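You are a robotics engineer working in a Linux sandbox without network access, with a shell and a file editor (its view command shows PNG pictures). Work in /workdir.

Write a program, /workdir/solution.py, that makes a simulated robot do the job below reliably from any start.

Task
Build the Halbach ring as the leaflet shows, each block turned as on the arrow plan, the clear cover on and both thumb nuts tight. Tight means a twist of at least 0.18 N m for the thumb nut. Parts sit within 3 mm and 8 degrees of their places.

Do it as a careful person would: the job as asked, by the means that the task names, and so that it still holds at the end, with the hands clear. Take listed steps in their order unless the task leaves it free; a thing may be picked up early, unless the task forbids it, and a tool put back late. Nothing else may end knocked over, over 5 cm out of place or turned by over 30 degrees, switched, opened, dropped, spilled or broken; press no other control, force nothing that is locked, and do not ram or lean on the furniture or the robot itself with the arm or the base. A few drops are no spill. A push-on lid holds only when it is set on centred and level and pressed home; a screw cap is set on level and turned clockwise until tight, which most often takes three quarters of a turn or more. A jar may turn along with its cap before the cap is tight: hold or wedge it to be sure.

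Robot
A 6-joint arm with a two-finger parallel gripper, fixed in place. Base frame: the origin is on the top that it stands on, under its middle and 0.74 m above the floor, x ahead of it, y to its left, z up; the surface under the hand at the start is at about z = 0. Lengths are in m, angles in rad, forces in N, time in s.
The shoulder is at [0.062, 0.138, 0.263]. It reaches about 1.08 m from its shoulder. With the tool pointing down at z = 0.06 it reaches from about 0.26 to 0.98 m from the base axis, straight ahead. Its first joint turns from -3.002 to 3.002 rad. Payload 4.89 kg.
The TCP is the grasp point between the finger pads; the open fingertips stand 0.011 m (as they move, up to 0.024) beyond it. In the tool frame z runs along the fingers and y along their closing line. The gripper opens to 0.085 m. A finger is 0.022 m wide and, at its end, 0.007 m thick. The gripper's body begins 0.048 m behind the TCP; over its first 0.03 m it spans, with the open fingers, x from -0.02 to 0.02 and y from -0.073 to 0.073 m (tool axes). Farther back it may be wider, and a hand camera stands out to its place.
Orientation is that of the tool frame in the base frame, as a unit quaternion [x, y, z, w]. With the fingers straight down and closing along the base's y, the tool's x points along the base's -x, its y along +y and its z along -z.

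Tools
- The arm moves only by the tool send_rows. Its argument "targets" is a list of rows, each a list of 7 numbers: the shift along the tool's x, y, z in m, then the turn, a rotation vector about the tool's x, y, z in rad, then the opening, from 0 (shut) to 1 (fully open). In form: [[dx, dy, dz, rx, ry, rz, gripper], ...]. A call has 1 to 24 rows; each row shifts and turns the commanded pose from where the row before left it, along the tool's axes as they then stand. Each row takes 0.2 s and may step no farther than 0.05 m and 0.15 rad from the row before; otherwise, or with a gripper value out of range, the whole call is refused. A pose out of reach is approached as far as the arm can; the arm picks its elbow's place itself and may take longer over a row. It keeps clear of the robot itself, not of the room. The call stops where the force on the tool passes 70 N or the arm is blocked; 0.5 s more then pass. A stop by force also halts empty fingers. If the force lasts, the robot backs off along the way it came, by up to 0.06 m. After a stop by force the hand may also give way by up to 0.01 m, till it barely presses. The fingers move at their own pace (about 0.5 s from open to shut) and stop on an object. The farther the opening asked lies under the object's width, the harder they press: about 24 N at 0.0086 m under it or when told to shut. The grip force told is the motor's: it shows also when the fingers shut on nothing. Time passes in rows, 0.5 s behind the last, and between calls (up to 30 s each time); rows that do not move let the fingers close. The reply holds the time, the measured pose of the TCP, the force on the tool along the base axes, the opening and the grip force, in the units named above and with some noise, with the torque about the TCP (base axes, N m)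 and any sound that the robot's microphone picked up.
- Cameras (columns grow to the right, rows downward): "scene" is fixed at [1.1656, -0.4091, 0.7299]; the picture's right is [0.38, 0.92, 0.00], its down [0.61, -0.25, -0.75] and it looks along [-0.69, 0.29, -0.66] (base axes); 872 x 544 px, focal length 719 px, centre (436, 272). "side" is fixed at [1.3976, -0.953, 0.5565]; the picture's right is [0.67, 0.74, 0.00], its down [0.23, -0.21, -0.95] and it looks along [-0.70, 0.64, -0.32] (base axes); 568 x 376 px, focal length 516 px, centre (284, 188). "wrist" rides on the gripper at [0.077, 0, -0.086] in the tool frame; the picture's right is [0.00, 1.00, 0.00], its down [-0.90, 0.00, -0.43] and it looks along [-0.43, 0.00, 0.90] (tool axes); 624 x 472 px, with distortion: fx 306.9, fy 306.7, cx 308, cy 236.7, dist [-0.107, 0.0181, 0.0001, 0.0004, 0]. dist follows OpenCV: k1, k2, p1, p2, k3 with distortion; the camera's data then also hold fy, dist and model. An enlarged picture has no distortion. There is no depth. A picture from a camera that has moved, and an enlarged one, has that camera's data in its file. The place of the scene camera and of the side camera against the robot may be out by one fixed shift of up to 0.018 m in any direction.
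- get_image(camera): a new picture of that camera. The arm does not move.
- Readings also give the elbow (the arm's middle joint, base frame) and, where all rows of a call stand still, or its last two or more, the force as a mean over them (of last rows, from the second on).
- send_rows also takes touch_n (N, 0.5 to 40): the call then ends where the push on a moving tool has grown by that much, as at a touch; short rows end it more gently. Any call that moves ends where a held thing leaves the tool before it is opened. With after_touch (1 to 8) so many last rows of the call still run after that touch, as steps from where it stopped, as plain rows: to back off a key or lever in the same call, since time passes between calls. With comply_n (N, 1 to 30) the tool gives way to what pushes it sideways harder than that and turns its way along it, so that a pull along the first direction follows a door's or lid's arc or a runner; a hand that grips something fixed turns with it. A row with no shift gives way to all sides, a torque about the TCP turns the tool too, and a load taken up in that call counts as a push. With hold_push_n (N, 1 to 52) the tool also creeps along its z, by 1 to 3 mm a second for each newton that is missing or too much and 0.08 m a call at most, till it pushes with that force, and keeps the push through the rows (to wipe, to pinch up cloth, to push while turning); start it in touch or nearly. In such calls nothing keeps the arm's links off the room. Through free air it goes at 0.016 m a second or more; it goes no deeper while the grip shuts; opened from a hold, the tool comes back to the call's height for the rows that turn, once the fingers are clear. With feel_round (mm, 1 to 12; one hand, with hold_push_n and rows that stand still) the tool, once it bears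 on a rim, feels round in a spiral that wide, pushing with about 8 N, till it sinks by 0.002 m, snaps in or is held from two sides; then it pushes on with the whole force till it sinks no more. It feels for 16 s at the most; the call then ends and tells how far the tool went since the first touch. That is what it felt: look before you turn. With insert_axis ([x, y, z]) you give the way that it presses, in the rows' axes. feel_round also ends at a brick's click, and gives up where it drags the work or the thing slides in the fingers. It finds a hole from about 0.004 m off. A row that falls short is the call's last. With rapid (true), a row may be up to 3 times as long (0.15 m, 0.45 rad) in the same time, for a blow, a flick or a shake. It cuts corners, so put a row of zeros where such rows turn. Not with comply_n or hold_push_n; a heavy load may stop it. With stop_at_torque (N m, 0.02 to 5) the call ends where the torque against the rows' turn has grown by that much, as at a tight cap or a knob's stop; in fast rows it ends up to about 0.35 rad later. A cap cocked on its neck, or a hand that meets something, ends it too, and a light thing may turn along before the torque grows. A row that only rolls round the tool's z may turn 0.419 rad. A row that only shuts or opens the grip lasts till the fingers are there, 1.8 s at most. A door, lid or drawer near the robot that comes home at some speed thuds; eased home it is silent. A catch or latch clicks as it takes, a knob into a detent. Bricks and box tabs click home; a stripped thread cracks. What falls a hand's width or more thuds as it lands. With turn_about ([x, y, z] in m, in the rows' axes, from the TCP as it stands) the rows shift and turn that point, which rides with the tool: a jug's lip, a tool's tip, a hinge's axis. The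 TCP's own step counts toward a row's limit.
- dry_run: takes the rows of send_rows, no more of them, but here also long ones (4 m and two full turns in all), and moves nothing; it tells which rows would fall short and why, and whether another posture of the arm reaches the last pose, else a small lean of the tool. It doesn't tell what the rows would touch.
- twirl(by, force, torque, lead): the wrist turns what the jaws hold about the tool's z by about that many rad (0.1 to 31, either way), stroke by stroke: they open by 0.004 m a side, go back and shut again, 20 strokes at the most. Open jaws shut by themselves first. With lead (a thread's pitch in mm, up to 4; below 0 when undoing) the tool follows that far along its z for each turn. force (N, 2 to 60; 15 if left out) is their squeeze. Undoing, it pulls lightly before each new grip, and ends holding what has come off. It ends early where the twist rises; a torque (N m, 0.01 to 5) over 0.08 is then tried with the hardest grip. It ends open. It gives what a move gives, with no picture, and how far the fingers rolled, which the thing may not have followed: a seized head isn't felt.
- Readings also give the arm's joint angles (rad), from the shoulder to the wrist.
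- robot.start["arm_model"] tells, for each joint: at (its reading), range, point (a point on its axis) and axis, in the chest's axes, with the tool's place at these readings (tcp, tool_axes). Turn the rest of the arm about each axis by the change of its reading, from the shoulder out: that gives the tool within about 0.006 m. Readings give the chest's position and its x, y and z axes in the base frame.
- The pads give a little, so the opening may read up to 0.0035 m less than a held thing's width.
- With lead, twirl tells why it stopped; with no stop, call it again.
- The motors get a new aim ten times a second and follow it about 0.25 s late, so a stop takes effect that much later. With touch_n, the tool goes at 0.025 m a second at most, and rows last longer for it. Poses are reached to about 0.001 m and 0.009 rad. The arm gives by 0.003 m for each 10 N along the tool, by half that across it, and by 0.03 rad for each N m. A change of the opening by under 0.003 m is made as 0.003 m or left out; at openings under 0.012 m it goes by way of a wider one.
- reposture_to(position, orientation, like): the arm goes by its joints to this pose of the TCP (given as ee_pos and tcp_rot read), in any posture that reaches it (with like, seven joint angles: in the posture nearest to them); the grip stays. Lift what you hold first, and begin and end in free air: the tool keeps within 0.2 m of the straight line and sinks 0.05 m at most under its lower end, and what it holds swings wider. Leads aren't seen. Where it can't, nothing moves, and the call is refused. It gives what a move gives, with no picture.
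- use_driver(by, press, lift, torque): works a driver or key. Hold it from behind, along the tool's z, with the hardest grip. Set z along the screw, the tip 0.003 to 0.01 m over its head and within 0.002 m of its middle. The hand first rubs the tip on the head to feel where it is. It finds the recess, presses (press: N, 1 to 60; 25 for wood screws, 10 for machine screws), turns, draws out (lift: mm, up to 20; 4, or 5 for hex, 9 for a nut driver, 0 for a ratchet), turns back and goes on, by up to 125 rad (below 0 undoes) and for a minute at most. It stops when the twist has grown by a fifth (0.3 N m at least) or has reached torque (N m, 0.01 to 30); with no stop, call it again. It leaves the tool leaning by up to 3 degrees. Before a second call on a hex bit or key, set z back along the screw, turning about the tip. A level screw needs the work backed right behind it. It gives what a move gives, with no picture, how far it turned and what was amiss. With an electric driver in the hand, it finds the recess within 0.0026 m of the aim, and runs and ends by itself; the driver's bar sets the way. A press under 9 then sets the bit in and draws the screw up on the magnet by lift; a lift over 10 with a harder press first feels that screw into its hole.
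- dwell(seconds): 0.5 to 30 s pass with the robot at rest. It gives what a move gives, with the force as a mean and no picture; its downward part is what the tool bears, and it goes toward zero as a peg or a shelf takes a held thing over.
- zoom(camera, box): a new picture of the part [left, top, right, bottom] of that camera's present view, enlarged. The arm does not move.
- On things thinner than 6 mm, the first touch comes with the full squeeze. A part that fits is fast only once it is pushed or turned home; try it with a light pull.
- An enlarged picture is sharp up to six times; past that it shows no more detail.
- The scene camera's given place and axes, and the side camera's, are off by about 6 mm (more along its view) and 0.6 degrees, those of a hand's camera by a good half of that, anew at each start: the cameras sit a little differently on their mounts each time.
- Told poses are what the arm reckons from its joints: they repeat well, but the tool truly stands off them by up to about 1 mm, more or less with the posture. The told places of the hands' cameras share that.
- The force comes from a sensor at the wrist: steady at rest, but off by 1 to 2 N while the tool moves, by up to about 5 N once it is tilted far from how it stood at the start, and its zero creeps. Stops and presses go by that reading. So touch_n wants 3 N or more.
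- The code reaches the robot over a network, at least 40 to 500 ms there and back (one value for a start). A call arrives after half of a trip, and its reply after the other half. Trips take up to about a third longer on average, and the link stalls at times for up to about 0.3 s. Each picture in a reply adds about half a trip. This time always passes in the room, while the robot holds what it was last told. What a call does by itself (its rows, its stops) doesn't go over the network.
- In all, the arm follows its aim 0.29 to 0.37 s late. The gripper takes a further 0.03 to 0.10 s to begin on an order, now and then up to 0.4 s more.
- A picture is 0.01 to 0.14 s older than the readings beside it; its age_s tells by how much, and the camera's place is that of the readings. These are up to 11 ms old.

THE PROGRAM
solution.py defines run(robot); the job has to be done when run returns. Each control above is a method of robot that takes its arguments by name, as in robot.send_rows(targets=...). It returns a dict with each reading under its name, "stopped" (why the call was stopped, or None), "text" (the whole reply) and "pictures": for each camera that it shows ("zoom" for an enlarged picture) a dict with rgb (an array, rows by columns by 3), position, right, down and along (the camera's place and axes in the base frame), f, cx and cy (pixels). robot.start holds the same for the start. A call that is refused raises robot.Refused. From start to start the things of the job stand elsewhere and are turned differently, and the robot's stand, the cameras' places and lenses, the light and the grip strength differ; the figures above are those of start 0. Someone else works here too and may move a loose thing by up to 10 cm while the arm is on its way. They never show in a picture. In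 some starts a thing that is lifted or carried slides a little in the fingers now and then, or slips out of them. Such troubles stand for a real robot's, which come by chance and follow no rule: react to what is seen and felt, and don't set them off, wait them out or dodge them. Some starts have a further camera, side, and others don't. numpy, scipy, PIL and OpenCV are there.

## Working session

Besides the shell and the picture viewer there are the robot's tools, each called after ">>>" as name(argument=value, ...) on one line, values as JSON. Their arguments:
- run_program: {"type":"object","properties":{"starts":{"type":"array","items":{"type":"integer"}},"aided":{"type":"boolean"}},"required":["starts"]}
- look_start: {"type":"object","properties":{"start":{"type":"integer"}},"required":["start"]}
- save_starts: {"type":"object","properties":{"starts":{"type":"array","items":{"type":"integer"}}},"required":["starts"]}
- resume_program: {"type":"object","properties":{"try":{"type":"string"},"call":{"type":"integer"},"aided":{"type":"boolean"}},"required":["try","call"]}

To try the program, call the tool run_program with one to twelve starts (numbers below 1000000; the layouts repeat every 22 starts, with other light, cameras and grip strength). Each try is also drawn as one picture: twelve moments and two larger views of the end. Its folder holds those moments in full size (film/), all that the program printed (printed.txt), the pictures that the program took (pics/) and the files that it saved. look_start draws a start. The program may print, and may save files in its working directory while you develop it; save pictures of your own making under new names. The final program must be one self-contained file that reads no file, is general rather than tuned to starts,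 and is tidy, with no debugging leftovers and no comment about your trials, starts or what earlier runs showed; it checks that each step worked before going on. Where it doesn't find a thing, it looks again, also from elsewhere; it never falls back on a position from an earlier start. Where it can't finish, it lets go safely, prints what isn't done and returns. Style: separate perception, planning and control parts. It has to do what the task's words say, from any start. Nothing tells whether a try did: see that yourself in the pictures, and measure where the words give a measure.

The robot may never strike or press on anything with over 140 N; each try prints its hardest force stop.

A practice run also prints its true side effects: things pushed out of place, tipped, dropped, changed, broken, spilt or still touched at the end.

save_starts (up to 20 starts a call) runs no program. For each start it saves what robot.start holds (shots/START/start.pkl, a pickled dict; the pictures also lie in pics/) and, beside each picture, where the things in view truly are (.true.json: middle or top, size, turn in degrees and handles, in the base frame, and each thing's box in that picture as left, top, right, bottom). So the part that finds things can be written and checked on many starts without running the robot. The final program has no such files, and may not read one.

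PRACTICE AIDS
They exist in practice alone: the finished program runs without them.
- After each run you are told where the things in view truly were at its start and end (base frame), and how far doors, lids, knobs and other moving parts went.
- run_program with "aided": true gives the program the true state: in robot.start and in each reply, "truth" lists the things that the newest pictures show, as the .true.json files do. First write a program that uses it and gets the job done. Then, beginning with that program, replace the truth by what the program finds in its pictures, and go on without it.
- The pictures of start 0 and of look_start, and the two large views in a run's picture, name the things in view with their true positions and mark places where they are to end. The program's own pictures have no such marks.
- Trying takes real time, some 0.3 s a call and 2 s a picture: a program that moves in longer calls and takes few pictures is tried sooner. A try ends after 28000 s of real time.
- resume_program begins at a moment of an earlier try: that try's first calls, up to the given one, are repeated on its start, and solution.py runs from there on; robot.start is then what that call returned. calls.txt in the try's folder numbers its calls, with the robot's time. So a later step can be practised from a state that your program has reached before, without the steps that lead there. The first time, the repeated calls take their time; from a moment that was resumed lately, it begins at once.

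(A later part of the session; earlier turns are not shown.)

```bash
cd /workdir; cat src/c_plan.py
```

```text
# ======================================================================================
# Planning
# ======================================================================================

# The arm: where its first axis stands, its link lengths, and how far its last joint may roll.
ARM_AXIS, SHOULDER_HEIGHT = np.array([0.06, 0.0]), 0.263
UPPER_ARM, FOREARM, WRIST_SIDE, WRIST_LINK, TOOL_LENGTH = 0.425, 0.392, 0.134, 0.100, 0.242
ROLL_LIMIT, FULL_GAP = 2.92, 0.085
POLE, POLE_RADIUS = np.array([-0.085, -0.175]), 0.03
STANDOFF, CARRY_HEIGHT, CRUISE_HEIGHT, SURVEY_HEIGHT = 0.075, 0.045, 0.105, 0.31

# A nut is not carried over the cover's open hub, from where it could not be fetched back.
HUB_KEEP_OUT = 0.045


@dataclass
class Handling:
    """How a kind of part is taken and fitted."""
    width: float        # between the pads
    top: float          # over the part's own origin
    depth: float        # of the fingertips under the top
    play: float         # by which the open fingers are wider
    yaws: np.ndarray    # of the grips that suit it
    hover: float        # over the seat, while both are measured
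    entry: float        # over the seat, where it first meets the base
    lean: float         # of the tool at the seat, at most


HANDLING = {
    "block": Handling(2 * BLOCK_HALF[0], BLOCK_HALF[2], 0.012, 0.014, np.arange(4) * np.pi / 2, 0.056, 0.016, 0.3),
    "nut": Handling(2 * NUT_RADIUS, NUT_HALF, 0.0115, 0.014, np.arange(16) * np.pi / 8, 0.03, 0.007, 0.1),
    "cover": Handling(2 * HUB_RADIUS, HUB_TOP, 0.0185, 0.018, np.arange(12) * np.pi / 6, 0.03, 0.012, 0.25)}
RELEASE_PLAY, HOME_TOLERANCE = 0.009, 0.004


def tip_reach(gap):
    """How far the fingertips stand beyond the tool's centre point."""
    return 0.024 - 0.013 * (gap / FULL_GAP) ** 2


def hand_balls(gap):
    """Balls (x, y, z, radius) that enclose the gripper and its camera, in the tool's frame."""
    tip = tip_reach(gap)
    finger = [(x, gap / 2 + 0.0035, tip - back, 0.004) for x in (-0.0075, 0, 0.0075) for back in (0.0035, 0.012, 0.021)]
    finger += [(0, gap / 2 + 0.006, tip - 0.032, 0.012), (0, gap / 2 + 0.014, tip - 0.05, 0.016),
               (0, gap / 4 + 0.032, -0.048, 0.019), (0, 0.05, -0.072, 0.021)]
    body = [(0, 0, z, 0.046) for z in (-0.095, -0.13, -0.165, -0.2)]
    body += [(0.081, 0, -0.098, 0.028), (0.055, 0, -0.115, 0.02), (-0.05, 0, -0.112, 0.032)]
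    return np.r_[finger, np.multiply(finger, (1, -1, 1, 1)), body]


@dataclass
class Prism:
    """An obstacle: a box whose upright edges are rounded, kept at a distance by a margin."""
    pose: np.ndarray
    half: tuple
    rounding: float = 0.0
    margin: float = 0.002

    @property
    def top(self):
        return self.pose[2, 3] + abs(self.pose[2, :3]) @ self.half

    def distance(self, points):
        beyond = abs((points - self.pose[:3, 3]) @ self.pose[:3, :3]) - self.half
        sides = beyond[..., :2] + self.rounding
        side = np.linalg.norm(np.maximum(sides, 0), axis=-1) + np.minimum(sides.max(-1), 0) - self.rounding
        top = beyond[..., 2]
        return np.hypot(np.maximum(side, 0), np.maximum(top, 0)) + np.minimum(np.maximum(side, top), 0) - self.margin


def cylinder(pose, radius, bottom, top):
    return Prism(pose @ level(z=(bottom + top) / 2), (radius, radius, (top - bottom) / 2), radius)


STAND_PLATE = Prism(level(0.015, -0.042, 0.085), (0.135, 0.173, 0.017), margin=0.004)
STAND = [STAND_PLATE, cylinder(level(*ARM_AXIS), 0.085, 0, 0.34), cylinder(level(*POLE), POLE_RADIUS + 0.01, 0, 1.2)]


@dataclass
class Posture:
    """The arm for each of a stack of tool poses; `ease` is how far it keeps from its own body and its limits."""
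    ease: np.ndarray
    roll: np.ndarray
    balls: np.ndarray


def posture(tools):
    along = tools[..., :3, 2]
    wrist = tools[..., :3, 3] - TOOL_LENGTH * along
    flat = wrist[..., :2] - ARM_AXIS
    aside = np.arcsin(np.minimum(WRIST_SIDE / np.linalg.norm(flat, axis=-1), 1))
    swing = np.arctan2(flat[..., 1], flat[..., 0]) - aside
    out = np.stack([np.cos(swing), np.sin(swing), np.zeros_like(swing)], -1)
    left = np.cross(Z, out)
    link = unit(np.cross(along, left))
    corner = wrist - WRIST_LINK * link
    fore_end = corner - WRIST_SIDE * left
    shoulder = np.r_[ARM_AXIS, SHOULDER_HEIGHT]
    radius, height = ((fore_end - shoulder) * out).sum(-1), fore_end[..., 2] - SHOULDER_HEIGHT
    stretch = np.hypot(radius, height)
    rise = np.arctan2(height, radius) + np.arccos(np.clip(
        (UPPER_ARM ** 2 + stretch ** 2 - FOREARM ** 2) / (2 * UPPER_ARM * stretch), -1, 1))
    elbow = shoulder + UPPER_ARM * (np.cos(rise)[..., None] * out + np.sin(rise)[..., None] * Z)
    roll = np.arctan2((np.cross(tools[..., :3, 0], link) * along).sum(-1), -(tools[..., :3, 0] * link).sum(-1))
    limbs = [(wrist, corner, 3, 0.055), (corner + 0.02 * left, fore_end - 0.01 * left, 4, 0.055),
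             (fore_end, elbow, 9, 0.052), (elbow, elbow + WRIST_SIDE * left, 3, 0.066),
             (shoulder + WRIST_SIDE * left, elbow + WRIST_SIDE * left, 7, 0.06)]
    balls = np.stack([np.concatenate([start + share * (end - start), np.full_like(start[..., :1], size)], -1)
                      for start, end, count, size in limbs for share in np.linspace(0, 1, count)], -2)
    from_pole = (np.linalg.norm(balls[..., :2] - POLE, axis=-1) - balls[..., 3]).min(-1) - POLE_RADIUS
    from_plate = (STAND_PLATE.distance(balls[..., :3]) - balls[..., 3]).min(-1) - 0.015
    ease = np.min([from_pole, from_plate, radius - 0.07, stretch - 0.153, 0.81 - stretch], axis=0)
    possible = (abs(swing) < 2.8) & (abs(roll) < ROLL_LIMIT) & (along[..., 2] < -0.45)
    return Posture(np.where(possible, ease, -1.0), roll, balls)


def part_prisms(part):
    if part.kind == "block":
        return [Prism(part.pose, BLOCK_HALF)]
    if part.kind == "nut":
        return [cylinder(part.pose, NUT_RADIUS, -NUT_HALF, NUT_HALF)]
    side = 0.026
    ears = part.pose @ level(np.array([-1, 1]) * (POSTS[1, 0] - side * np.sqrt(2)), 0, COVER_THICK / 2, np.pi / 4)
    return [cylinder(part.pose, COVER_RADIUS, 0, COVER_THICK), cylinder(part.pose, HUB_RADIUS, 0, HUB_TOP),
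            *[Prism(ear, (side + COVER_EAR, side + COVER_EAR, COVER_THICK / 2), COVER_EAR) for ear in ears]]


class World(Bench):
    """The map, with what the planner adds to it: the room that is left, and where it has failed."""

    def __init__(self):
        super().__init__()
        self.known_ground = []
        self.failures = []
        self.dead_ends = []
        self.missed_grasps = []

    def open_seats(self, kind):
        """The indices and poses of the seats still to be filled, once for each turn that fits."""
        yaws = {"block": [0.0], "cover": [0.0, np.pi], "nut": np.arange(16) * np.pi / 8}[kind]
        ways = [(index, yaw) for index in self.missing(kind) for yaw in yaws]
        return [index for index, _ in ways], np.array([self.seat(kind, index) @ level(yaw=yaw) for index, yaw in ways])

    def doubt(self, part):
        """How often taking a part has failed at the place where this one was seen."""
        return sum(across(part.pose, pose) < 0.03 for pose in self.failures)

    def misses_like(self, tool):
        """How often the fingers have failed to get round a part at about this place and on this closing line."""
        return sum(across(tool, old) < 0.04 and abs(tool[:3, 1] @ old[:3, 1]) > 0.95 for old in self.missed_grasps)

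    def has_lead(self, kind):
        return any(part.kind == kind and self.doubt(part) < 2 for part in self.loose)

    def obstacles(self, ignore=None):
        prisms = []
        for board, half in self.board_list():
            easel = board_face(board) @ level(0, BOARD_LENGTH / 2, -0.07)
            prisms += [Prism(easel, (half, BOARD_LENGTH / 2, 0.07), margin=0.007),
                       Prism(board @ level(0, 0.32, 0.6), (0.45, 0.1, 0.6))]
        if self.base is not None:
            prisms += [Prism(self.base @ level(*PLATE_MIDDLE), (*PLATE_HALF, PLATE_TOP), margin=0.001),
                       Prism(self.base, (RING_RADIUS, RING_RADIUS, RING_TOP), RING_RADIUS, 0.001)]
            top = STUD_TOP if self.missing("cover") else POST_TOP
            prisms += [cylinder(self.base @ level(*post), POST_RADIUS, 0, top) for post in POSTS]
        for part in self.loose + self.built():
            if part is not ignore:
                prisms += part_prisms(part)
        return prisms

    def clearance(self, tools, gap, held=None, ignore=None):
        """The least distance to anything for each tool pose; below zero where the arm cannot be there."""
        arm = posture(tools)
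        balls = hand_balls(gap)
        if held is not None:
            balls = np.r_[balls, np.pad(carry(held.pose, HULLS[held.kind]), ((0, 0), (0, 1)))]
        points = carry(tools, balls[:, :3])
        lowest = (points[..., 2] - balls[:, 3]).min(-1)
        arm_lowest = (arm.balls[..., 2] - arm.balls[..., 3]).min(-1)
        least = np.minimum(np.minimum(arm.ease, arm_lowest - 0.01), np.where(lowest < 0.001, lowest - 0.001, 0.05))
        if held is not None and held.kind == "nut":
            least = np.minimum(least, across(tools @ held.pose, self.base) - HUB_KEEP_OUT)
        obstacles = self.obstacles(ignore)
        for prism in STAND + obstacles:
            if prism.distance(tools[..., :3, 3]).min() < 0.3:
                least = np.minimum(least, (prism.distance(points) - balls[:, 3]).min(-1))
        for prism in obstacles:
            if prism.top > arm_lowest.min() - 0.03:
                least = np.minimum(least, (prism.distance(arm.balls[..., :3]) - arm.balls[..., 3]).min(-1) - 0.01)
        return least

    def free_spots(self, kind, near, roomy):
        """Free places on the table, among those where things have stood; near a point, or roomy and easy to reach."""
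        room = 0.125 if kind == "cover" else 0.055
        spots = grid(*[np.arange(-0.6, 0.6, 0.025)] * 2, [0.003]) + (*near[:2], 0)
        reach = np.linalg.norm(spots[:, :2] - ARM_AXIS, axis=1)
        tools = level(*spots.T) @ DOWN
        usable = (reach > 0.34) & (Delaunay(self.known_ground).find_simplex(spots[:, :2]) >= 0)
        usable[usable] = posture(tools[usable] @ level(yaw=-posture(tools[usable]).roll)).ease > 0.04
        spots, reach = spots[usable], reach[usable]
        space = np.min([prism.distance(spots) for prism in self.obstacles()], axis=0)
        cost = np.linalg.norm(spots - near, axis=1) + 6 * np.maximum(room + 0.02 - space, 0)
        cost += roomy * (2 * abs(reach - 0.55) + 3 * np.maximum(0.15 - space, 0))
        for pose in self.dead_ends:
            cost += 3 * np.maximum(0.15 - np.linalg.norm(spots[:, :2] - pose[:2, 3], axis=1), 0)
        return [spots[index, :2] for index in np.argsort(cost) if space[index] > room - 0.012]


def lean_and_yaw(tool):
    """Splits a tool's orientation into a lean (a level rotation vector) and a turn about the vertical."""
    lean = unit(np.cross(-Z, tool[:3, 2])) * np.arccos(np.clip(-tool[2, 2], -1, 1))
    return lean, yaw_of(rigid(turn=-lean) @ tool)


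def sweep(start, goal, extra_turn=0.0, bulge=0.0, step=0.022):
    """Tool poses from one pose to another, on a line or on a bow."""
    (lean, yaw), (end_lean, end_yaw) = lean_and_yaw(start), lean_and_yaw(goal)
    turn = wrapped(end_yaw - yaw) + extra_turn
    shift = goal[:3, 3] - start[:3, 3]
    length = max(np.linalg.norm(shift) + 1.6 * abs(bulge), 0.31 * np.hypot(turn, np.linalg.norm(end_lean - lean)), 1e-6)
    shares = np.linspace(0, 1, int(np.ceil(length / step)) + 1)[1:, None]
    tools = rigid(turn=lean + shares * (end_lean - lean)) @ level(yaw=yaw + shares[:, 0] * turn) @ DOWN
    tools[:, :3, 3] = start[:3, 3] + shares * shift + bulge * np.sin(np.pi * shares) * unit(np.cross(Z, shift))
    return tools


def plan_routes(world, start, goal, gap, held=None):
    """Ways clear of everything to a goal, the shortest first; each is three legs of tool poses."""
    def staged(tool, height, radius, righted):
        flat = tool[:2, 3] - ARM_AXIS
        push = unit(flat) * max(radius - np.linalg.norm(flat), 0)
        return nudged(tool, [*push, max(height - tool[2, 3], 0), *(-righted * lean_and_yaw(tool)[0])])

    ends = world.clearance(np.array([start, goal]), gap, held)
    lowest = max(min(start[2, 3], goal[2, 3]), CRUISE_HEIGHT)
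    heights = [lowest, lowest + 0.025, lowest + 0.06, 0.22, SURVEY_HEIGHT + 0.02]
    if held is not None:
        heights.insert(0, start[2, 3] + CARRY_HEIGHT - carry(start @ held.pose, HULLS[held.kind])[:, 2].min())
    ways = grid(heights, (0, 0.36, 0.45), (0, 0.08, -0.08, 0.17, -0.17), (0, 1))
    best_margin, best, tried = -0.004, [], set()
    for height, radius, bulge, righted in ways[np.argsort(abs(ways - (heights[0], 0, 0, 0)) @ (1, 0.2, 0.6, 0.01))]:
        first, last = staged(start, height, radius, righted), staged(goal, height, radius, righted)
        key = (bulge, *np.round(np.r_[first[:3, 3], last[:3, 3], first[2, 2] / 2, last[2, 2] / 2], 2))
        if key in tried:
            continue
        tried.add(key)
        for extra_turn in (0, 2 * np.pi, -2 * np.pi):
            legs = [sweep(start, first), sweep(first, last, extra_turn, bulge), sweep(last, goal)]
            tools = np.concatenate([[start], *legs])
            if abs(np.diff(posture(tools).roll)).max() > 1:
                continue
            from_ends = np.linalg.norm(tools[:, None, :3, 3] - (start[:3, 3], goal[:3, 3]), axis=-1)
            needed = np.minimum(0.01, (ends - 0.001 + 0.1 * np.maximum(from_ends - 0.04, 0)).min(1))
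            margin = (world.clearance(tools, gap, held) - needed).min()
            if margin >= 0:
                yield legs
            elif margin > best_margin:
                best_margin, best = margin, [legs]
    yield from best


def effort(start, tools):
    """A rough measure of the way from a tool pose to each of several."""
    roll = abs(posture(tools).roll - posture(start).roll)
    return np.maximum(np.linalg.norm(tools[..., :3, 3] - start[:3, 3], axis=-1), 0.3 * roll) + 0.02 * roll


def tightness(clearances):
    """The cost of passing close to things."""
    return 60 * np.maximum(0.015 - clearances, 0)


def plan_look(world, start, point, height, gap):
    """A tool pose at a height from which the hand camera has a point in the free part of its picture."""
    yaw, ahead, aside = grid(np.arange(16) * np.pi / 8, (0.0, 0.25), (0.0, 0.35, -0.35)).T
    drop = height + 0.086 - point[2]
    tools = level(*point[:2], height, yaw) @ level((0.33 + ahead) * drop - 0.077, aside * drop) @ DOWN
    room = world.clearance(tools, gap)
    cost = effort(start, tools) + tightness(room) + 1.5 * (ahead + abs(aside))
    cost += 0.5 * (posture(tools).ease < 0.04)
    return tools[np.where(room > 0.004, cost, np.inf).argmin()] if room.max() > 0.004 else None


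@dataclass
class Grasp:
    """A tool pose round a part; with `rest`, the part is only to be set down anew in that attitude."""
    tool: np.ndarray
    width: float
    gap: float
    rest: np.ndarray = None
    turns_left: int = 0

    @property
    def hover(self):
        return self.tool @ level(z=-STANDOFF)


def approach_room(world, tools, gap, part):
    steps = tools[:, None] @ level(z=-np.array([0, 0.012, 0.025, 0.05, STANDOFF]))
    return world.clearance(steps, gap, ignore=part).min(1)


def rate_seatings(world, kind, grips, ignore=None):
    """For each open seat and each grip: the tool's pose at the seat and the cost of working there."""
    indices, seats = world.open_seats(kind)
    tools = seats[:, None] @ grips
    way = HANDLING[kind]
    room = world.clearance(raised(tools, 0.006), way.width + RELEASE_PLAY, ignore=ignore)
    cost = tightness(room) + np.where(room < 0, np.inf, 0)
    for part in world.loose:
        if part is not ignore and world.on_base(part):
            cost[across(seats, part.pose) < (0.12 if kind == "cover" else 0.028)] = np.inf
    if kind == "nut":
        to_ring = unit(world.base[:2, 3] - tools[..., :2, 3])
        cost += 0.3 * posture(tools).roll - 0.4 * (tools[..., :2, 0] * to_ring).sum(-1)
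    return indices, seats, tools, cost


def choose_seat(world, start, held):
    """The index and pose of the open seat that a held part reaches best, or None."""
    indices, seats, tools, cost = rate_seatings(world, held.kind, inverse(held.pose)[None])
    cost = (cost + 0.5 * effort(start, tools))[:, 0]
    return (indices[cost.argmin()], seats[cost.argmin()]) if np.isfinite(cost.min()) else None


def direct_grasps(world, start, part):
    """Grasps along a part's own axis in which it can go right to a seat, the best first."""
    if part.pose[2, 2] < np.cos(0.7):
        return []
    way = HANDLING[part.kind]
    grips = level(z=way.top - way.depth + tip_reach(way.width), yaw=way.yaws) @ DOWN
    tools = part.pose @ grips
    gap = way.width + way.play
    room = approach_room(world, tools, gap, part)
    _, _, ends, end_cost = rate_seatings(world, part.kind, grips, part)
    onward = 0.1 * abs(posture(ends).roll - posture(tools).roll) + end_cost
    cost = effort(start, tools) + tightness(room) + onward.min(0)
    if part.kind == "cover":
        cost += 2 * abs(np.cos(way.yaws))
    usable = (room > 0) & np.isfinite(cost)
    return [Grasp(tools[index], way.width, gap) for index in np.argsort(cost) if usable[index]]


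def pinches(part):
    """Closing lines across a part: the direction, the width and the points that the pads can bear on."""
    axes = part.pose[:3, :3].T
    if part.kind == "block":
        for index in np.flatnonzero(abs(axes[:, 2]) < 0.6):
            spans = [[0] if axis == index else np.linspace(-0.85, 0.85, 6) * BLOCK_HALF[axis] for axis in range(3)]
            for side in (1, -1):
                yield side * axes[index], 2 * BLOCK_HALF[index], carry(part.pose, grid(*spans))
        return
    way = HANDLING[part.kind]
    line = carry(part.pose, grid([0], [0], way.top - np.linspace(0.0005, way.depth, 12)))
    if tilt_of(part.pose) < 0.35:
        directions = level(yaw=np.arange(12) * np.pi / 6)[:, :3, 0] @ axes
    else:
        directions = np.outer((1, -1), unit(np.cross(axes[2], Z)))
    for direction in directions:
        yield direction, way.width, line
    if part.kind == "nut" and abs(axes[2, 2]) < 0.6:
        for side in (1, -1):
            yield side * axes[2], 2 * NUT_HALF, carry(part.pose, circle((0, 0), 0.008))


def leaning_grips(part):
    """Tool poses at any lean whose pads cover a good share of a part, with the width and that share."""
    for closing, width, bearing in pinches(part):
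        down = unit(closing * closing[2] - Z)
        upright = frame(np.cross(closing, down), closing, down, bearing.mean(0))
        x, z, lean = grid(np.arange(-3, 4) * 0.004, np.arange(-1, 4) * 0.003, np.arange(-5, 6) * 0.18).T
        tools = upright @ level(x, 0, z) @ rigid(turn=lean[:, None] * Y) @ level(z=-tip_reach(width))
        local = carry(inverse(tools), bearing)
        shares = ((abs(local[..., 0]) < 0.0105) & (local[..., 2] < tip_reach(width) - 0.001)).mean(1)
        shares -= 8 * abs(local[..., 0].mean(1))
        if shares.max() > 0.3:
            yield tools[shares > 0.3], width, shares[shares > 0.3]


def rest_poses(kind):
    """The attitudes in which a part may be set down, each with the number of turns that it then still needs."""
    if kind == "cover":
        return [(np.eye(4), 0)]
    upright, upside_down, *sides = (poses[0] for poses in SOLIDS[kind].rests)
    if kind == "nut":
        sides = sides[0] @ level(yaw=np.arange(12) * np.pi / 6)
    return [(upright, 0), *[(side, 1) for side in sides], (upside_down, 2)]


def standing(part):
    """The pose of a part if it stands upright on the table."""
    return level(*part.pose[:2, 3], 0, yaw_of(part.pose)) @ rest_poses(part.kind)[0][0]


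def shifting_grasps(world, start, part):
    """Grasps by which a part that lies badly can be set down upright in the open, the best first."""
    options = []
    floor = COVER_THICK + 0.002 if part.kind == "cover" else 0.0
    for tools, width, shares in leaning_grips(part):
        gap = width + 0.012
        balls = hand_balls(width)
        grips = inverse(part.pose) @ tools
        room = approach_room(world, tools, gap, part)
        taking = tightness(room) + 0.3 * effort(start, tools) - 2 * shares + 0.5 * tilt_of(tools) ** 2
        taking += 10 * np.maximum(0.04 - posture(tools).ease, 0)
        for rest, turns_left in rest_poses(part.kind):
            ends = rest @ grips
            lowest = (carry(ends, balls[:, :3])[..., 2] - balls[:, 3]).min(1) - floor
            cost = taking + 5 * turns_left + 0.5 * tilt_of(ends) ** 2 + 100 * np.maximum(0.004 - lowest, 0)
            usable = np.flatnonzero((room > 0) & (lowest > 0.002) & (ends[:, 2, 2] < -0.55))
            kept = []
            for index in usable[np.argsort(cost[usable])]:
                if all(tools[index, :3, 2] @ tools[other, :3, 2] < 0.999 for other in kept):
                    kept.append(index)
                    options.append((cost[index], Grasp(tools[index], width, gap, rest, turns_left)))
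    return [grasp for _, grasp in sorted(options, key=lambda option: option[0])]


def plan_grasps(world, start, part):
    """Grasps on a part, the best first; those that are like one that has failed come last."""
    put_off = []
    for planner in (direct_grasps, shifting_grasps):
        grasps = planner(world, start, part)
        yield from [grasp for grasp in grasps if not world.misses_like(grasp.tool)][:20]
        put_off += [grasp for grasp in grasps if world.misses_like(grasp.tool)]

    def likeness(grasp):
        alike = sum(apart(grasp.tool, old)[1] < 0.3 for old in world.missed_grasps if across(grasp.tool, old) < 0.04)
        return alike + world.misses_like(grasp.tool)

    yield from sorted(put_off, key=likeness)[:20]


def set_down_poses(world, start, held, rest, gap, roomy):
    """Tool poses that set a held part down in an attitude at free places, the handiest first."""
    for spot in world.free_spots(held.kind, (start @ held.pose)[:3, 3], roomy)[:160:4]:
        tools = level(*spot, 0, np.arange(24) * np.pi / 12) @ rest @ inverse(held.pose)
        room = np.min([approach_room(world, tools, gap, None), world.clearance(raised(tools, STANDOFF), gap, held),
                       world.clearance(raised(tools, 0.003), gap, held)], axis=0)
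        usable = np.flatnonzero((room > 0.004) & (posture(tools).ease > 0.04))
        yield from tools[usable[np.argsort((effort(start, tools) + tightness(room))[usable])][::5]]


def plan_set_downs(world, start, held, rests, gap):
    """Tool poses that set a held part down; first those after which the next grasp takes it further."""
    for rest, turns_left in rests:
        if (rest @ inverse(held.pose))[2, 2] > -0.5:
            continue
        poorer = []
        for tool in itertools.islice(set_down_poses(world, start, held, rest, gap, turns_left > 0), 24):
            grasps = (shifting_grasps if turns_left else direct_grasps)(world, tool, Part(held.kind, tool @ held.pose))
            if any(grasp.turns_left < max(turns_left, 1) for grasp in grasps):
                yield tool
            else:
                poorer.append(tool)
        yield from poorer


def plan_strokes(world, nut, roll):
    """The clear range of the wrist's roll over a nut that is nearest to a roll: its first pose and its width."""
    way = HANDLING["nut"]
    grip = nut @ level(z=way.top - way.depth + tip_reach(way.width)) @ DOWN
    rolls = np.arange(-ROLL_LIMIT + 0.1, ROLL_LIMIT - 0.1, 0.1)
    tools = grip @ level(yaw=rolls - posture(grip).roll)
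    clear = np.r_[False, world.clearance(tools, way.width + RELEASE_PLAY) > 0, False]
    ranges = np.flatnonzero(np.diff(clear)).reshape(-1, 2) - (0, 1)
    if len(ranges) == 0:
        return None, 0.0
    first, last = min(ranges, key=lambda ends: abs(np.clip(roll, *rolls[ends]) - roll))
    return tools[first], rolls[last] - rolls[first]
```

```bash
cd /workdir; sed -n 1,420p src/d_control.py
```

```text
# ======================================================================================
# Control
# ======================================================================================

FAST_ROLL, SLOW_ROLL = 0.41, 0.06


class Trouble(Exception):
    """A step did not work; the message tells what was seen or felt."""


class Hand:
    """The arm, the gripper and the hand camera, in terms of poses."""

    def __init__(self, robot):
        self.robot = robot
        self.reading = robot.start
        self.aim = self.pose
        self.opening = min(self.gap, FULL_GAP)
        self.lens = robot.start["pictures"]["wrist"]
        self.told_mount = self.mount = inverse(self.pose) @ told_camera(self.lens)
        self.gains = 1.0
        self.held = None
        self.held_width = 0.0

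    @property
    def pose(self):
        return rigid(self.reading["ee_pos"], Rotation.from_quat(self.reading["tcp_rot"]).as_rotvec())

    @property
    def gap(self):
        return self.reading["finger_gap"]

    def rows(self, poses, longest=0.048):
        rows, last = [], self.aim
        for pose in poses:
            step = inverse(last) @ pose
            shift, turn = step[:3, 3], turn_of(step)
            count = int(np.ceil(max(np.linalg.norm(shift) / longest, np.linalg.norm(turn) / 0.148, 0.5)))
            for done in np.arange(count) / count:
                rows.append([*(shift @ rigid(turn=done * turn)[:3, :3] / count), *(turn / count)])
            last = pose
        return rows

    def targets(self, rows):
        return [[*map(float, row), float(np.clip(self.opening / FULL_GAP, 0, 1))] for row in rows]

    def send(self, rows, **options):
        """Runs rows and keeps track of the commanded pose; returns why they were stopped, if they were."""
        stopped = None
        for first in range(0, len(rows), 24):
            batch = rows[first:first + 24]
            self.reading = self.robot.send_rows(targets=self.targets(batch), **options)
            stopped = self.reading["stopped"]
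            for row in batch:
                self.aim = self.aim @ rigid(row[:3], row[3:])
            pushing = "hold_push_n" in options
            distance, angle = apart(self.aim, self.pose)
            astray = not pushing and (distance > 0.012 or angle > 0.07)
            if not stopped and (astray or "out of reach" in self.reading["text"]):
                stopped = "the arm fell short of its aim"
            miss = inverse(self.aim) @ self.pose
            trust = 1.0 if stopped or pushing else 0.2
            self.aim = self.aim @ rigid(trust * miss[:3, 3], trust * turn_of(miss))
            if self.held is not None and ("left the tool" in str(stopped) or self.gap < self.held_width - 0.006):
                kind, self.held = self.held.kind, None
                raise Trouble(f"the {kind} slipped out of the fingers")
            if stopped:
                break
        return stopped

    def move(self, poses):
        stopped = self.send(self.rows(poses))
        if stopped:
            raise Trouble(f"a move was stopped: {stopped}")

    def move_exactly(self, goal):
        self.move([goal])
        if np.linalg.norm((self.pose - goal)[:2, 3]) > 0.0007:
            self.move([goal @ inverse(self.pose) @ self.aim])

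    def creep(self, goal, touch=4.0):
        """Moves slowly towards a pose; returns whether something was touched on the way."""
        return bool(self.send(self.rows([goal], longest=0.004), touch_n=touch))

    def feel(self, radius, push):
        """Feels round for a hole below the held part and presses the part in."""
        self.send([np.zeros(6)] * 5, hold_push_n=push, feel_round=radius, insert_axis=(-self.aim[2, :3]).tolist())

    def roll(self, angle, step, **options):
        """Turns the tool about its own axis; returns whether it was stopped by the torque."""
        count = int(abs(angle) / step) + 1
        stopped = self.send([np.r_[np.zeros(5), angle / count]] * count, **options)
        if stopped and "torque" not in stopped:
            raise Trouble(f"a turn was stopped: {stopped}")
        return bool(stopped)

    def set_gap(self, gap):
        self.opening = gap
        self.send([np.zeros(6)])

    def squeeze(self, width):
        """Closes hard on something; returns whether the fingers stopped at its width."""
        self.set_gap(width - 0.011)
        return -0.004 < self.gap - width < 0.003

    def reaches(self, poses):
        """Whether the robot's own check lets the tool go through the poses."""
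        steps = inverse(np.array([self.aim, *poses[:-1]])) @ poses
        rows = [np.r_[step[:3, 3], turn_of(step)] for step in steps]
        return "fall short" not in self.robot.dry_run(targets=self.targets(rows))["text"]

    def balls(self):
        """Balls round the fingers and a small held part, in the base frame."""
        balls = hand_balls(self.gap)
        if self.held is not None and self.held.kind != "cover":
            balls = np.r_[balls, [[*self.held.pose[:3, 3], 0.02]]]
        return np.c_[carry(self.pose, balls[:, :3]), balls[:, 3]]

    def look(self, points=None):
        """A picture from the hand camera: all that it sees, or enlarged round some points."""
        size = np.array(self.lens["rgb"].shape[1::-1])
        box = np.r_[0, 0, size]
        if points is not None:
            local = carry(inverse(self.pose @ self.mount), points)
            flat = np.clip(local[:, :2] / np.maximum(local[:, 2:], 1e-3), -1.3, 1.3)
            square = (flat ** 2).sum(1, keepdims=True)
            k1, k2 = self.lens.get("dist", (0, 0))[:2]
            pixels = flat * (1 + k1 * square + k2 * square ** 2) * self.lens["f"] + (self.lens["cx"], self.lens["cy"])
            half = size * np.clip((np.ptp(pixels, axis=0) / size).max(), 1 / 6, 1) / 2
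            middle = np.clip((pixels.min(0) + pixels.max(0)) / 2, half, size - half)
            box = np.r_[middle - half, middle + half]
        picture = self.robot.zoom(camera="wrist", box=np.rint(box).astype(int).tolist())["pictures"]["zoom"]
        tool = told_camera(picture) @ inverse(self.told_mount)
        tool[:3, 3] = self.reading["ee_pos"]
        return View(picture, tool @ self.mount, self.gains, tool)


def around(pose, radius):
    """Points that frame a ball round a pose."""
    return pose[:3, 3] + radius * np.r_[np.eye(3), -np.eye(3), unit(grid(*[(-1, 1)] * 3))]


class Job:
    """Surveys the bench, then fits and checks one part after the other."""

    def __init__(self, robot):
        self.robot = robot
        self.hand = Hand(robot)
        self.world = World()
        self.setbacks = (Trouble, robot.Refused, ValueError)

    # ---- Moving about ----

    def route_to(self, goal, gap=None, beyond=()):
        """The rows' poses on a clear way to a goal, with a pause at each corner, or None."""
        hand = self.hand
        for legs in itertools.islice(plan_routes(self.world, hand.aim, goal, max(gap or 0, hand.gap), hand.held), 3):
            poses, last = [], hand.aim
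            for leg in legs:
                if max(apart(last, leg[-1])) > 0.001:
                    poses += [*leg[(len(leg) + 1) % 2::2], leg[-1]]
                    last = leg[-1]
            poses = poses[:-1] or [goal]
            if hand.reaches([*poses[::-(len(poses) // 20 + 1)][::-1], *beyond]):
                return poses
        return None

    def try_travel(self, goal, gap=None):
        """Goes to a pose; returns whether there was a clear way."""
        poses = self.route_to(goal, gap)
        if poses is not None:
            self.hand.opening = gap or self.hand.opening
            self.hand.move(poses)
        return poses is not None

    def travel(self, goal, gap=None):
        if not self.try_travel(goal, gap):
            raise Trouble("there is no clear way for the arm")

    def back_off(self):
        """Draws the open fingers out from among the things: along the tool, or where the arm cannot, upwards."""
        hand = self.hand
        for back, up in ((STANDOFF, 0.0), (0.03, 0.05), (0.0, STANDOFF)):
            poses = [hand.aim @ level(z=-back), raised(hand.aim @ level(z=-back), up)]
            if hand.reaches(poses):
                hand.move(poses if up else poses[:1])
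                return

    def look_at(self, point, height, gap=None):
        """Goes where the hand camera sees a point; returns whether there is such a place."""
        tool = plan_look(self.world, self.hand.aim, point, height, gap or self.hand.gap)
        return tool is not None and self.try_travel(tool, gap)

    def sweep_bench(self, middle):
        """Pictures from above of one stretch of the bench after the other, outwards from a point."""
        spots = grid(*[np.arange(-2, 3) * 0.26] * 2, [0]) + (*middle[:2], 0)
        spots = spots[self.within(spots)]
        for spot in sorted(spots, key=lambda spot: np.linalg.norm(spot[:2] - middle[:2])):
            if self.look_at(spot, SURVEY_HEIGHT, FULL_GAP):
                yield self.hand.look()

    def fixed_views(self):
        for name in self.robot.start["pictures"]:
            if name != "wrist":
                picture = self.robot.get_image(camera=name)["pictures"][name]
                yield View(picture, told_camera(picture))

    def within(self, points):
        """Whether places belong to the part of the bench on which the job is done."""
        near = np.linalg.norm(points[..., :2] - ARM_AXIS, axis=-1) < 1.05
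        if self.world.base is not None:
            near &= np.linalg.norm(points[..., :2] - self.world.base[:2, 3], axis=-1) < 0.7
        return near & (np.linalg.norm(points[..., :2] - ARM_AXIS, axis=-1) > 0.11)

    # ---- Survey ----

    def survey(self):
        """Finds the base and the boards, calibrates the hand camera, reads the plan and maps the parts."""
        hand, world = self.hand, self.world
        hand.opening = FULL_GAP
        hand.move([raised(hand.aim, max(SURVEY_HEIGHT - hand.aim[2, 3], 0))])
        self.note_boards(list(self.fixed_views()), find_base_too=True)
        if world.base is None:
            self.search_base()
        for _ in range(3):
            views = self.calibrate_camera()
            if views:
                break
        else:
            raise Trouble("the hand camera could not be calibrated on the base")
        self.inspect_boards(views)
        world.known_ground = list(carry(world.base, rectangle(PLATE_MIDDLE, PLATE_HALF))[:, :2])
        for view in views:
            self.note_parts(view)
        world.known_ground += [part.pose[:2, 3] for part in world.loose]

    def note_boards(self, views, find_base_too=False):
        """Takes each board from the view that shows it best; returns the boards that no view showed well."""
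        world, unsure = self.world, []
        for name, finder in (("plan", find_plan), ("leaflet", find_leaflet)):
            rating, pose = best_of(finder(view) for view in views)
            if rating > 0.7:
                world.boards[name] = pose
            if rating < 0.8:
                unsure.append(name)
        if find_base_too:
            rating, pose = best_of(find_base(view, world.board_list()) for view in views)
            world.base = pose if rating > 0.6 else None
        return unsure

    def search_base(self):
        """Looks for the base from above, first where it was last and then over the whole bench."""
        world = self.world
        for view in self.sweep_bench((self.hand.aim if world.base is None else world.base)[:3, 3]):
            if not world.boards:
                self.note_boards([view])
            rating, pose = find_base(view, world.board_list())
            if rating > 0.45 and fit_edges(view, base_edges([]), pose, ANYHOW, 0.004)[1] > 0.4:
                world.base = pose
                return
        raise Trouble("the ring base was not found")

    def sight_base(self, view):
        """The base's pose in the camera's frame, trusting nothing of the camera's place, or None."""
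        rating, pose = find_base(view, self.world.board_list())
        if rating < 0.6:
            return None
        pose, share = fit_edges(view, base_edges(range(8)), pose, (0.01, 0.01, 0.01, 0.015, 0.015, 0.03), 0.005,
                                hidden=view.behind(self.hand.balls()))
        self.world.base = level(*pose[:2, 3], 0, yaw_of(pose))
        return inverse(view.camera) @ pose if share > 0.5 else None

    def calibrate_camera(self):
        """Views the base from all round at two heights; returns the high views, or none if they disagree."""
        hand, world = self.hand, self.world
        high_rolls = np.array([-2.3, -0.8, 0.8, 2.3]) * (1 if posture(hand.aim).roll < 0 else -1)
        low_rolls = high_rolls[-1] * np.array([0.9, 0, -0.9])
        stations = [(SURVEY_HEIGHT, roll) for roll in high_rolls] + [(0.15, roll) for roll in low_rolls]
        sightings, high_views = [], []
        for height, roll in stations:
            if height < SURVEY_HEIGHT and len(high_views) == len(sightings):
                self.note_boards(high_views)
            tool = level(*world.base[:2, 3], height) @ DOWN
            tool = tool @ level(yaw=roll - posture(tool).roll) @ level(-0.02)
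            if world.clearance(tool, FULL_GAP) < 0.01 or not self.try_travel(tool):
                continue
            view = hand.look()
            seen = self.sight_base(view)
            if seen is not None:
                sightings.append((view.tool, seen))
                high_views += [view] * (height == SURVEY_HEIGHT)
        if len(sightings) < 4:
            self.search_base()
            return []
        mount, base, misfit = calibrate(sightings, hand.told_mount, world.base)
        if misfit > 0.004:
            return []
        hand.mount, world.base = mount, base
        views = [View(view.picture, view.tool @ mount) for view in high_views]
        hand.gains = np.median([grey_gains(view, base) for view in views], axis=0)
        return [View(view.picture, view.camera, hand.gains) for view in views]

    def inspect_boards(self, views):
        """Makes sure of both boards, going to look at them if need be, and reads the arrows off the plan."""
        world = self.world

        def read(some_views):
            for view in some_views:
                rating, plan = find_plan(view)
                arrows, plainness = read_plan(view, plan) if rating > 0.7 else (None, 0)
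                if plainness > 0.4:
                    world.arrows = arrows
                    return

        unsure = self.note_boards(views)
        read(views)
        for name in ("plan", "leaflet"):
            wanted = name in unsure or name == "plan" and world.arrows is None
            if not wanted or name not in world.boards:
                continue
            if self.look_at((board_face(world.boards[name]) @ level(y=0.13))[:3, 3], SURVEY_HEIGHT):
                view = self.hand.look()
                self.note_boards([view])
                read([view])
        if world.arrows is None:
            read(self.fixed_views())
        if world.arrows is None or len(world.boards) < 2:
            for view in self.sweep_bench(world.base[:3, 3]):
                self.note_boards([view])
                read([view])
                if world.arrows is not None and len(world.boards) == 2:
                    break
        if world.arrows is None:
            raise Trouble("the arrow plan could not be read")

    # ---- Keeping the map up to date ----

    def note_parts(self, view, near=None, radius=0.15):
        """Adds the loose parts that a view shows, all or those near a pose, and drops those that are gone."""
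        world = self.world

        def within(points):
            close = True if near is None else np.linalg.norm(points[..., :2] - near[:2, 3], axis=-1) < radius
            return self.within(points) & close

        known = world.built()
        if self.hand.held is not None:
            known.append(Part(self.hand.held.kind, self.hand.pose @ self.hand.held.pose))
        if world.threaded is not None:
            known.append(Part("nut", raised(world.seat("nut", world.threaded), NUT_TRAVEL / 2)))
        kinds = [kind for kind in SOLIDS if world.missing(kind)]
        found = [part for kind in kinds for part in find_solids(view, kind, world, known, within)]
        if all(part.kind != "cover" for part in known) and (near is None or world.next_kind() == "cover"):
            found += filter(None, [find_cover(view, world, within)])
        for part in list(world.loose):
            spot = part.pose[:3, 3]
            bare = part.kind != "cover" and view.read(view.pale, around(part.pose, 0.004)).min() > 0.7
            if bare and within(spot) and not behind_board(view, world.board_list(), spot):
                world.loose.remove(part)
        for part in found:
            built_in = any(old.kind == part.kind and apart(old.pose, part.pose)[0] < 0.016 for old in known)
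            if built_in or world.on_base(part) and part.kind != world.next_kind():
                continue
            if part.range > 0.33 and not world.on_base(part):
                part.pose = standing(part)
            same = [old for old in world.loose
                    if old.kind == part.kind and across(old.pose, part.pose) < (0.14 if part.kind == "cover" else 0.02)]
            if all(old.range > part.range or across(old.pose, part.pose) > 0.012 or world.doubt(old) for old in same):
                world.loose = [old for old in world.loose if old not in same] + [part]

    def track_base(self, view, least_share=0.5):
        """Measures the base in a view; returns whether it showed where it was expected."""
        world = self.world
        blocks = [[*(part.pose[:3, 3] + 0.008 * Z), 0.014] for part in world.built() if part.kind != "cover"]
        hidden = view.behind([*self.hand.balls(), *np.reshape(blocks, (-1, 4))])
        pose, share = fit_edges(view, base_edges(world.missing("block")), world.base,
                                (0.002, 0.002, 0.0002, 0.001, 0.001, 0.015), 0.003, hidden=hidden)
        if share > least_share:
            world.base = level(*pose[:2, 3], 0, yaw_of(pose))
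        return share > least_share

    def locate_base(self, first_height=0.17):
        """A view of the whole base, in which its place was measured anew."""
        world = self.world
        for height in (first_height, 0.24, SURVEY_HEIGHT, None):
            if height is None:
                self.search_base()
            if not self.look_at(world.base[:3, 3] + RING_TOP * Z, height or 0.2):
                continue
            view = self.hand.look()
            if self.track_base(view):
                return view
            rating, pose = find_base(view, world.board_list())
            if rating > 0.45:
                world.base = pose
                if self.track_base(view):
                    return view
        raise Trouble("the ring base could not be measured")

    def search_parts(self, kind):
        """Looks for a loose part with the fixed cameras, and failing that all over the bench."""
        for view in itertools.chain(self.fixed_views(), self.sweep_bench(self.world.base[:3, 3])):
            if view.tool is None:
                rating, seen = find_base(view, self.world.board_list())
                if rating < 0.6 or across(seen, self.world.base) > 0.08:
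                    continue
                view = View(view.picture, self.world.base @ inverse(seen) @ view.camera, grey_gains(view, seen))
            self.note_parts(view)
            if self.world.has_lead(kind):
                return

    # ---- Taking and setting down ----

    def choose_part(self, kind):
        """The next part to take: one that lies on the base, else the nearest that is easy to take."""
        world, start = self.world, self.hand.aim
        if not world.has_lead(kind):
            self.search_parts(kind)
        parts = [part for part in world.loose if part.kind == kind]
```

```bash
cd /workdir; sed -n 420,800p src/d_control.py
```

```text
        parts = [part for part in world.loose if part.kind == kind]
        if not parts:
            raise Trouble(f"no loose {kind} was found")
        return min(parts, key=lambda part: (world.doubt(part) // 2, not world.on_base(part), part.range > 0.7,
                                            not direct_grasps(world, start, part), across(part.pose, start)))

    def choose_grasp(self, part):
        """The best grasp on a part that the arm can get to, and the way there."""
        for grasp in plan_grasps(self.world, self.hand.aim, part):
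            poses = self.route_to(grasp.hover, grasp.gap, [grasp.tool])
            if poses is not None:
                return grasp, poses
        return None, None

    def inspect(self, part):
        """Looks at a part from where the hand is; returns it as measured now, or None if it is gone."""
        world = self.world
        view = self.hand.look()
        world.loose.remove(part)
        self.note_parts(view, part.pose)
        near = [other for other in world.loose if other.kind == part.kind and across(other.pose, part.pose) < 0.03]
        rough = min(near, key=lambda other: across(other.pose, part.pose), default=part)
        if part.kind != "cover":
            view = self.hand.look(around(rough.pose, 0.035))
        measured, share = measure_loose(view, rough, part.pose, world)
        if not near and share < 0.65 or world.is_built(measured):
            world.failures += [part.pose] * 2
            return None
        world.loose = [other for other in world.loose if other is not rough and not other.kind == part.kind == "cover"]
        world.loose.append(measured)
        return measured

    def take(self, kind):
        """Ends holding a part in a grasp that suits a seat; a part that lies badly is first set down anew."""
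        hand, world = self.hand, self.world
        part, turns_left = None, np.inf
        for _ in range(16):
            measured = part is not None
            part = part or self.choose_part(kind)
            grasp, poses = self.choose_grasp(part)
            if grasp is None:
                if measured or not self.look_at(part.pose[:3, 3], 0.17):
                    world.failures += [part.pose] * 2
                    raise Trouble(f"there is no way to grasp the {kind} at {np.round(part.pose[:2, 3], 2)}")
                part = self.inspect(part)
                continue
            distance, angle = apart(hand.aim, grasp.hover)
            hand.opening = grasp.gap
            if not measured or distance > 0.025 or angle > 0.5:
                hand.move(poses)
                part = self.inspect(part)
                continue
            self.close_on(part, grasp)
            if grasp.rest is None:
                return
            if grasp.turns_left >= turns_left:
                world.dead_ends.append(part.pose)
            turns_left = grasp.turns_left
            part = self.set_down([(grasp.rest, turns_left)])
        raise Trouble(f"no {kind} could be taken")

    def close_on(self, part, grasp):
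        hand, world = self.hand, self.world
        world.failures.append(part.pose)
        world.missed_grasps.append(grasp.tool)
        hand.move([grasp.hover, grasp.tool @ level(z=-0.028)])
        if hand.creep(grasp.tool) and apart(hand.pose, grasp.tool)[0] > 0.003:
            raise Trouble(f"the fingers touched something before they were round the {part.kind}")
        if not hand.squeeze(grasp.width):
            raise Trouble(f"the fingers closed to {hand.gap:.3f} m, which is not the {part.kind}'s width")
        world.missed_grasps.pop()
        world.loose.remove(part)
        world.cover_lifted |= part.kind == "cover"
        hand.held, hand.held_width = Part(part.kind, inverse(grasp.tool) @ part.pose), grasp.width
        if world.on_base(part):
            self.lift_off_base()
        world.failures.pop()

    def lift_off_base(self):
        """Draws the held part slowly up off the base, and leaves it there if it holds fast."""
        hand, world = self.hand, self.world
        if not hand.creep(raised(hand.aim, 0.018), touch=6.0):
            return
        place = hand.pose @ hand.held.pose
        part = self.let_go()
        studs = [index for index in world.missing("nut") if across(world.seat("nut", index), place) < 0.004]
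        if part.kind == "nut" and studs:
            world.threaded = studs[0]
        raise Trouble(f"the {part.kind} holds fast on the base")

    def check_hold(self, view=None):
        """Measures where the held part sits in the fingers."""
        hand = self.hand
        if view is None:
            view = hand.look(around(hand.pose @ hand.held.pose, 0.12 if hand.held.kind == "cover" else 0.03))
        pose, share = measure_held(view, hand.held, view.behind(hand.balls()))
        if share > 0.35:
            hand.held.pose = pose
        return share > 0.35

    def let_go(self):
        """Opens the fingers and draws them off the part."""
        hand = self.hand
        part, hand.held = hand.held, None
        hand.set_gap(max(hand.gap, hand.held_width) + RELEASE_PLAY)
        self.back_off()
        return part

    def set_down(self, rests):
        """Puts the held part on a free place of the table in one of some attitudes, and looks at it there."""
        hand, world = self.hand, self.world
        gap = hand.held_width + RELEASE_PLAY
        for goal in itertools.islice(plan_set_downs(world, hand.aim, hand.held, rests, gap), 16):
            poses = self.route_to(raised(goal, CARRY_HEIGHT), beyond=[goal, goal @ level(z=-STANDOFF)])
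            if poses is not None:
                break
        else:
            raise Trouble(f"there is no free place for the {hand.held.kind}")
        place = goal @ hand.held.pose
        hand.move(poses)
        self.check_hold()
        corrected = place @ inverse(hand.held.pose)
        if world.clearance(raised(corrected, 0.002), gap) > 0 and hand.reaches([corrected]):
            goal = corrected
        hand.move([raised(goal, 0.012)])
        hand.creep(raised(goal, -0.008), touch=3.0)
        part = Part(self.let_go().kind, place, 0.2)
        world.loose.append(part)
        return self.inspect(part)

    # ---- Fitting ----

    def bring_over_seat(self):
        """Carries the held part over a seat and measures both; returns the seat's index and pose."""
        hand, world = self.hand, self.world
        kind = hand.held.kind
        for just_located in (False, True):
            choice = choose_seat(world, hand.aim, hand.held)
            if choice is None:
                raise Trouble(f"no seat can be reached with the {kind} as it is held")
            index, seat = choice
            on_base = inverse(world.base) @ seat
            self.travel(raised(seat, HANDLING[kind].hover) @ inverse(hand.held.pose))
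            view = hand.look()
            if self.track_base(view, 0.33 if just_located else 0.5) or just_located:
                break
            self.locate_base()
        if not self.check_hold(view if kind == "cover" else None):
            raise Trouble(f"the {kind} could not be made out in the fingers")
        seat = world.base @ on_base
        goal = seat @ inverse(hand.held.pose)
        if tilt_of(goal) > HANDLING[kind].lean or world.clearance(raised(goal, 0.004), hand.held_width) < 0:
            raise Trouble(f"the {kind} has slid too far in the fingers")
        return index, seat

    def lower_onto(self, seat):
        """Lowers the held part towards a seat until it touches; returns the tool's pose with the part home."""
        hand = self.hand
        entry = HANDLING[hand.held.kind].entry + 0.004
        goal = seat @ inverse(hand.held.pose)
        hand.move([raised(goal, max(hand.aim[2, 3] - goal[2, 3], entry))])
        hand.move_exactly(raised(goal, entry))
        hand.creep(raised(goal, -0.002))
        return goal

    def press_home(self, goal):
        """Feels for the way in if the held part has come to rest too high; returns whether it is home."""
        hand = self.hand
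        if hand.pose[2, 3] - goal[2, 3] > HOME_TOLERANCE:
            hand.feel(radius=3, push=8)
        return hand.pose[2, 3] - goal[2, 3] < HOME_TOLERANCE

    def place(self, kind):
        """Takes a part and brings it into a seat, still holding it; returns the seat's index."""
        self.take(kind)
        for attempt in range(3):
            index, seat = self.bring_over_seat()
            goal = self.lower_onto(seat)
            if self.start_thread(feel_first=attempt == 2) if kind == "nut" else self.press_home(goal):
                return index
            self.hand.move([raised(self.hand.aim, HANDLING[kind].hover)])
        raise Trouble(f"the {kind} did not go into its seat")

    def fit(self, kind):
        """Builds one more part in, and checks it."""
        if kind != "nut":
            index = self.place(kind)
        else:
            if self.world.threaded is None:
                self.world.threaded = self.place(kind)
            else:
                self.return_to_nut(self.world.threaded)
            index = self.world.threaded
            self.tighten(index)
        self.let_go()
        self.world.done.add((kind, index))
        self.check_seated(kind, index)
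        self.world.threaded = None

    def is_seated(self, view, kind, index):
        seat = self.world.seat(kind, index)
        pose, shows = measure_seated(view, kind, seat, self.world.base, view.behind(self.hand.balls()))
        distance, angle = apart(seat, pose)
        return shows and distance < 0.0025 and angle < np.radians(6)

    def check_seated(self, kind, index):
        """Looks whether a part is in its seat, from where the hand is and if need be from elsewhere."""
        hand, world = self.hand, self.world
        seat = world.seat(kind, index)
        if kind != "cover" and self.is_seated(hand.look(around(seat, 0.03)), kind, index):
            return
        for height in (0.17, 0.22):
            view = self.locate_base(height)
            seat = world.seat(kind, index)
            if kind != "cover" and self.look_at(seat[:3, 3], height):
                view = hand.look(around(seat, 0.03))
            if self.is_seated(view, kind, index):
                return
        world.done.remove((kind, index))
        raise Trouble(f"the {kind} is not seen in its seat")

    def check_blocks(self):
        """Looks over all pockets once more, and opens again those whose block is not as planned."""
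        self.locate_base()
        view = self.hand.look(circle(self.world.base[:2, 3], RING_RADIUS, POST_TOP))
        for index in range(PART_COUNTS["block"]):
            if not self.is_seated(view, "block", index):
                self.check_seated("block", index)

    # ---- Thumb nuts ----

    def start_thread(self, feel_first):
        """Turns the held nut onto its stud; returns whether it then resists a light pull."""
        hand, world = self.hand, self.world
        if feel_first:
            hand.feel(radius=3, push=8)
        stud = level(*(hand.pose @ hand.held.pose)[:2, 3])
        tools = stud @ level(yaw=-np.arange(1, 41) * 0.14) @ inverse(stud) @ hand.aim
        free = world.clearance(raised(tools, 0.002), hand.held_width) > 0
        free &= posture(tools).roll > posture(hand.aim).roll
        count = np.argmin(np.r_[free, False])
        hand.send(hand.rows(tools[:count]), hold_push_n=4, stop_at_torque=0.12)
        return hand.creep(raised(hand.aim, 0.005), touch=4.0)

    def return_to_nut(self, index):
        """Brings the open fingers back round a nut that is on its stud."""
        hand, world = self.hand, self.world
        self.locate_base()
        way = HANDLING["nut"]
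        tool = plan_strokes(world, raised(world.seat("nut", index), 0.002), 0.0)[0]
        if tool is None:
            raise Trouble("there is no room to turn the nut")
        self.travel(raised(tool, 0.03), way.width + way.play)
        if hand.creep(tool):
            raise Trouble("the fingers touched something before they were round the nut")

    def grip_anew(self, nut):
        """Opens, winds the wrist back and grips the nut again; returns how far it can then be turned."""
        hand = self.hand
        width = HANDLING["nut"].width
        start, span = plan_strokes(self.world, nut, posture(hand.aim).roll)
        if span < 0.5:
            raise Trouble("there is no room to turn the nut")
        hand.set_gap(width + RELEASE_PLAY)
        hand.roll(posture(start).roll - posture(hand.aim).roll, FAST_ROLL)
        hand.move([start])
        if not hand.squeeze(width):
            self.world.threaded = None
            raise Trouble("the nut is not on its stud")
        return span

    def tighten(self, index):
        """Runs the nut down stroke by stroke, feels that it bears the twist asked for, and pulls it up."""
        hand = self.hand
        hand.held = None
        seat = self.world.seat("nut", index)
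        turned = 0.0

        def nut():
            return raised(seat, max(NUT_TRAVEL - THREAD_PITCH * turned / (2 * np.pi), 0))

        for _ in range(40):
            span = self.grip_anew(nut())
            start = posture(hand.aim).roll
            resists = hand.roll(span, FAST_ROLL, stop_at_torque=0.12)
            turned += posture(hand.aim).roll - start
            if resists:
                span = self.grip_anew(nut())
                if hand.roll(min(span / 2, 1.4), SLOW_ROLL, stop_at_torque=TIGHT_TORQUE + 0.015):
                    hand.roll(min(span / 2, 2.0), 2 * SLOW_ROLL)
                    return
            if THREAD_PITCH * turned / (2 * np.pi) > 2 * NUT_TRAVEL:
                break
        self.world.threaded = None
        raise Trouble("the nut does not come tight")

    # ---- The whole job ----

    def free_hand(self):
        """Puts down what the hand holds, if need be right below it, or else draws the fingers out."""
        hand = self.hand
        if hand.held is None:
            if hand.aim[2, 3] < CRUISE_HEIGHT:
                hand.set_gap(max(hand.opening, hand.gap + RELEASE_PLAY))
                self.back_off()
            return
        try:
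            self.set_down(rest_poses(hand.held.kind))
        except Trouble:
            if hand.held is not None:
                hand.creep(raised(hand.aim, -hand.aim[2, 3]), touch=3.0)
                self.let_go()

    def recover(self):
        """Frees the hand and looks at what a setback has left, where it happened and on the base."""
        spot = self.hand.aim[:3, 3] * (1, 1, 0)
        self.free_hand()
        views = [self.hand.look()] if self.look_at(spot, 0.24, FULL_GAP) else []
        if not views or not self.track_base(views[0]):
            views.append(self.locate_base())
        for view in views:
            self.note_parts(view)

    def build(self):
        world = self.world
        for kind in PART_COUNTS:
            failed = 0
            while world.missing(kind):
                try:
                    if failed:
                        self.recover()
                    self.fit(kind)
                    if kind == "block" and not world.missing(kind):
                        self.check_blocks()
                    failed = 0
                except self.setbacks as trouble:
                    print(f"Setback: {trouble}.")
                    failed += 1
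                    if failed > 12:
                        raise
            world.loose = [part for part in world.loose if part.kind != kind]

    def withdraw(self):
        """Leaves the hand empty, open and well above the work."""
        hand = self.hand
        try:
            self.free_hand()
            self.travel(raised(hand.aim, max(0.25 - hand.aim[2, 3], 0)), FULL_GAP)
        except self.setbacks as trouble:
            print(f"The hand could not be withdrawn: {trouble}.")

    def report(self):
        missing = [f"{len(self.world.missing(kind))} {kind}(s)" for kind in PART_COUNTS if self.world.missing(kind)]
        if missing:
            print(f"Not done: {', '.join(missing)} still to be fitted.")
        else:
            print("The ring is built and both nuts are tight.")


def run(robot):
    job = Job(robot)
    try:
        job.survey()
        job.build()
    except Exception as trouble:
        print(f"Giving up: {trouble!r}.")
    job.withdraw()
    job.report()
```

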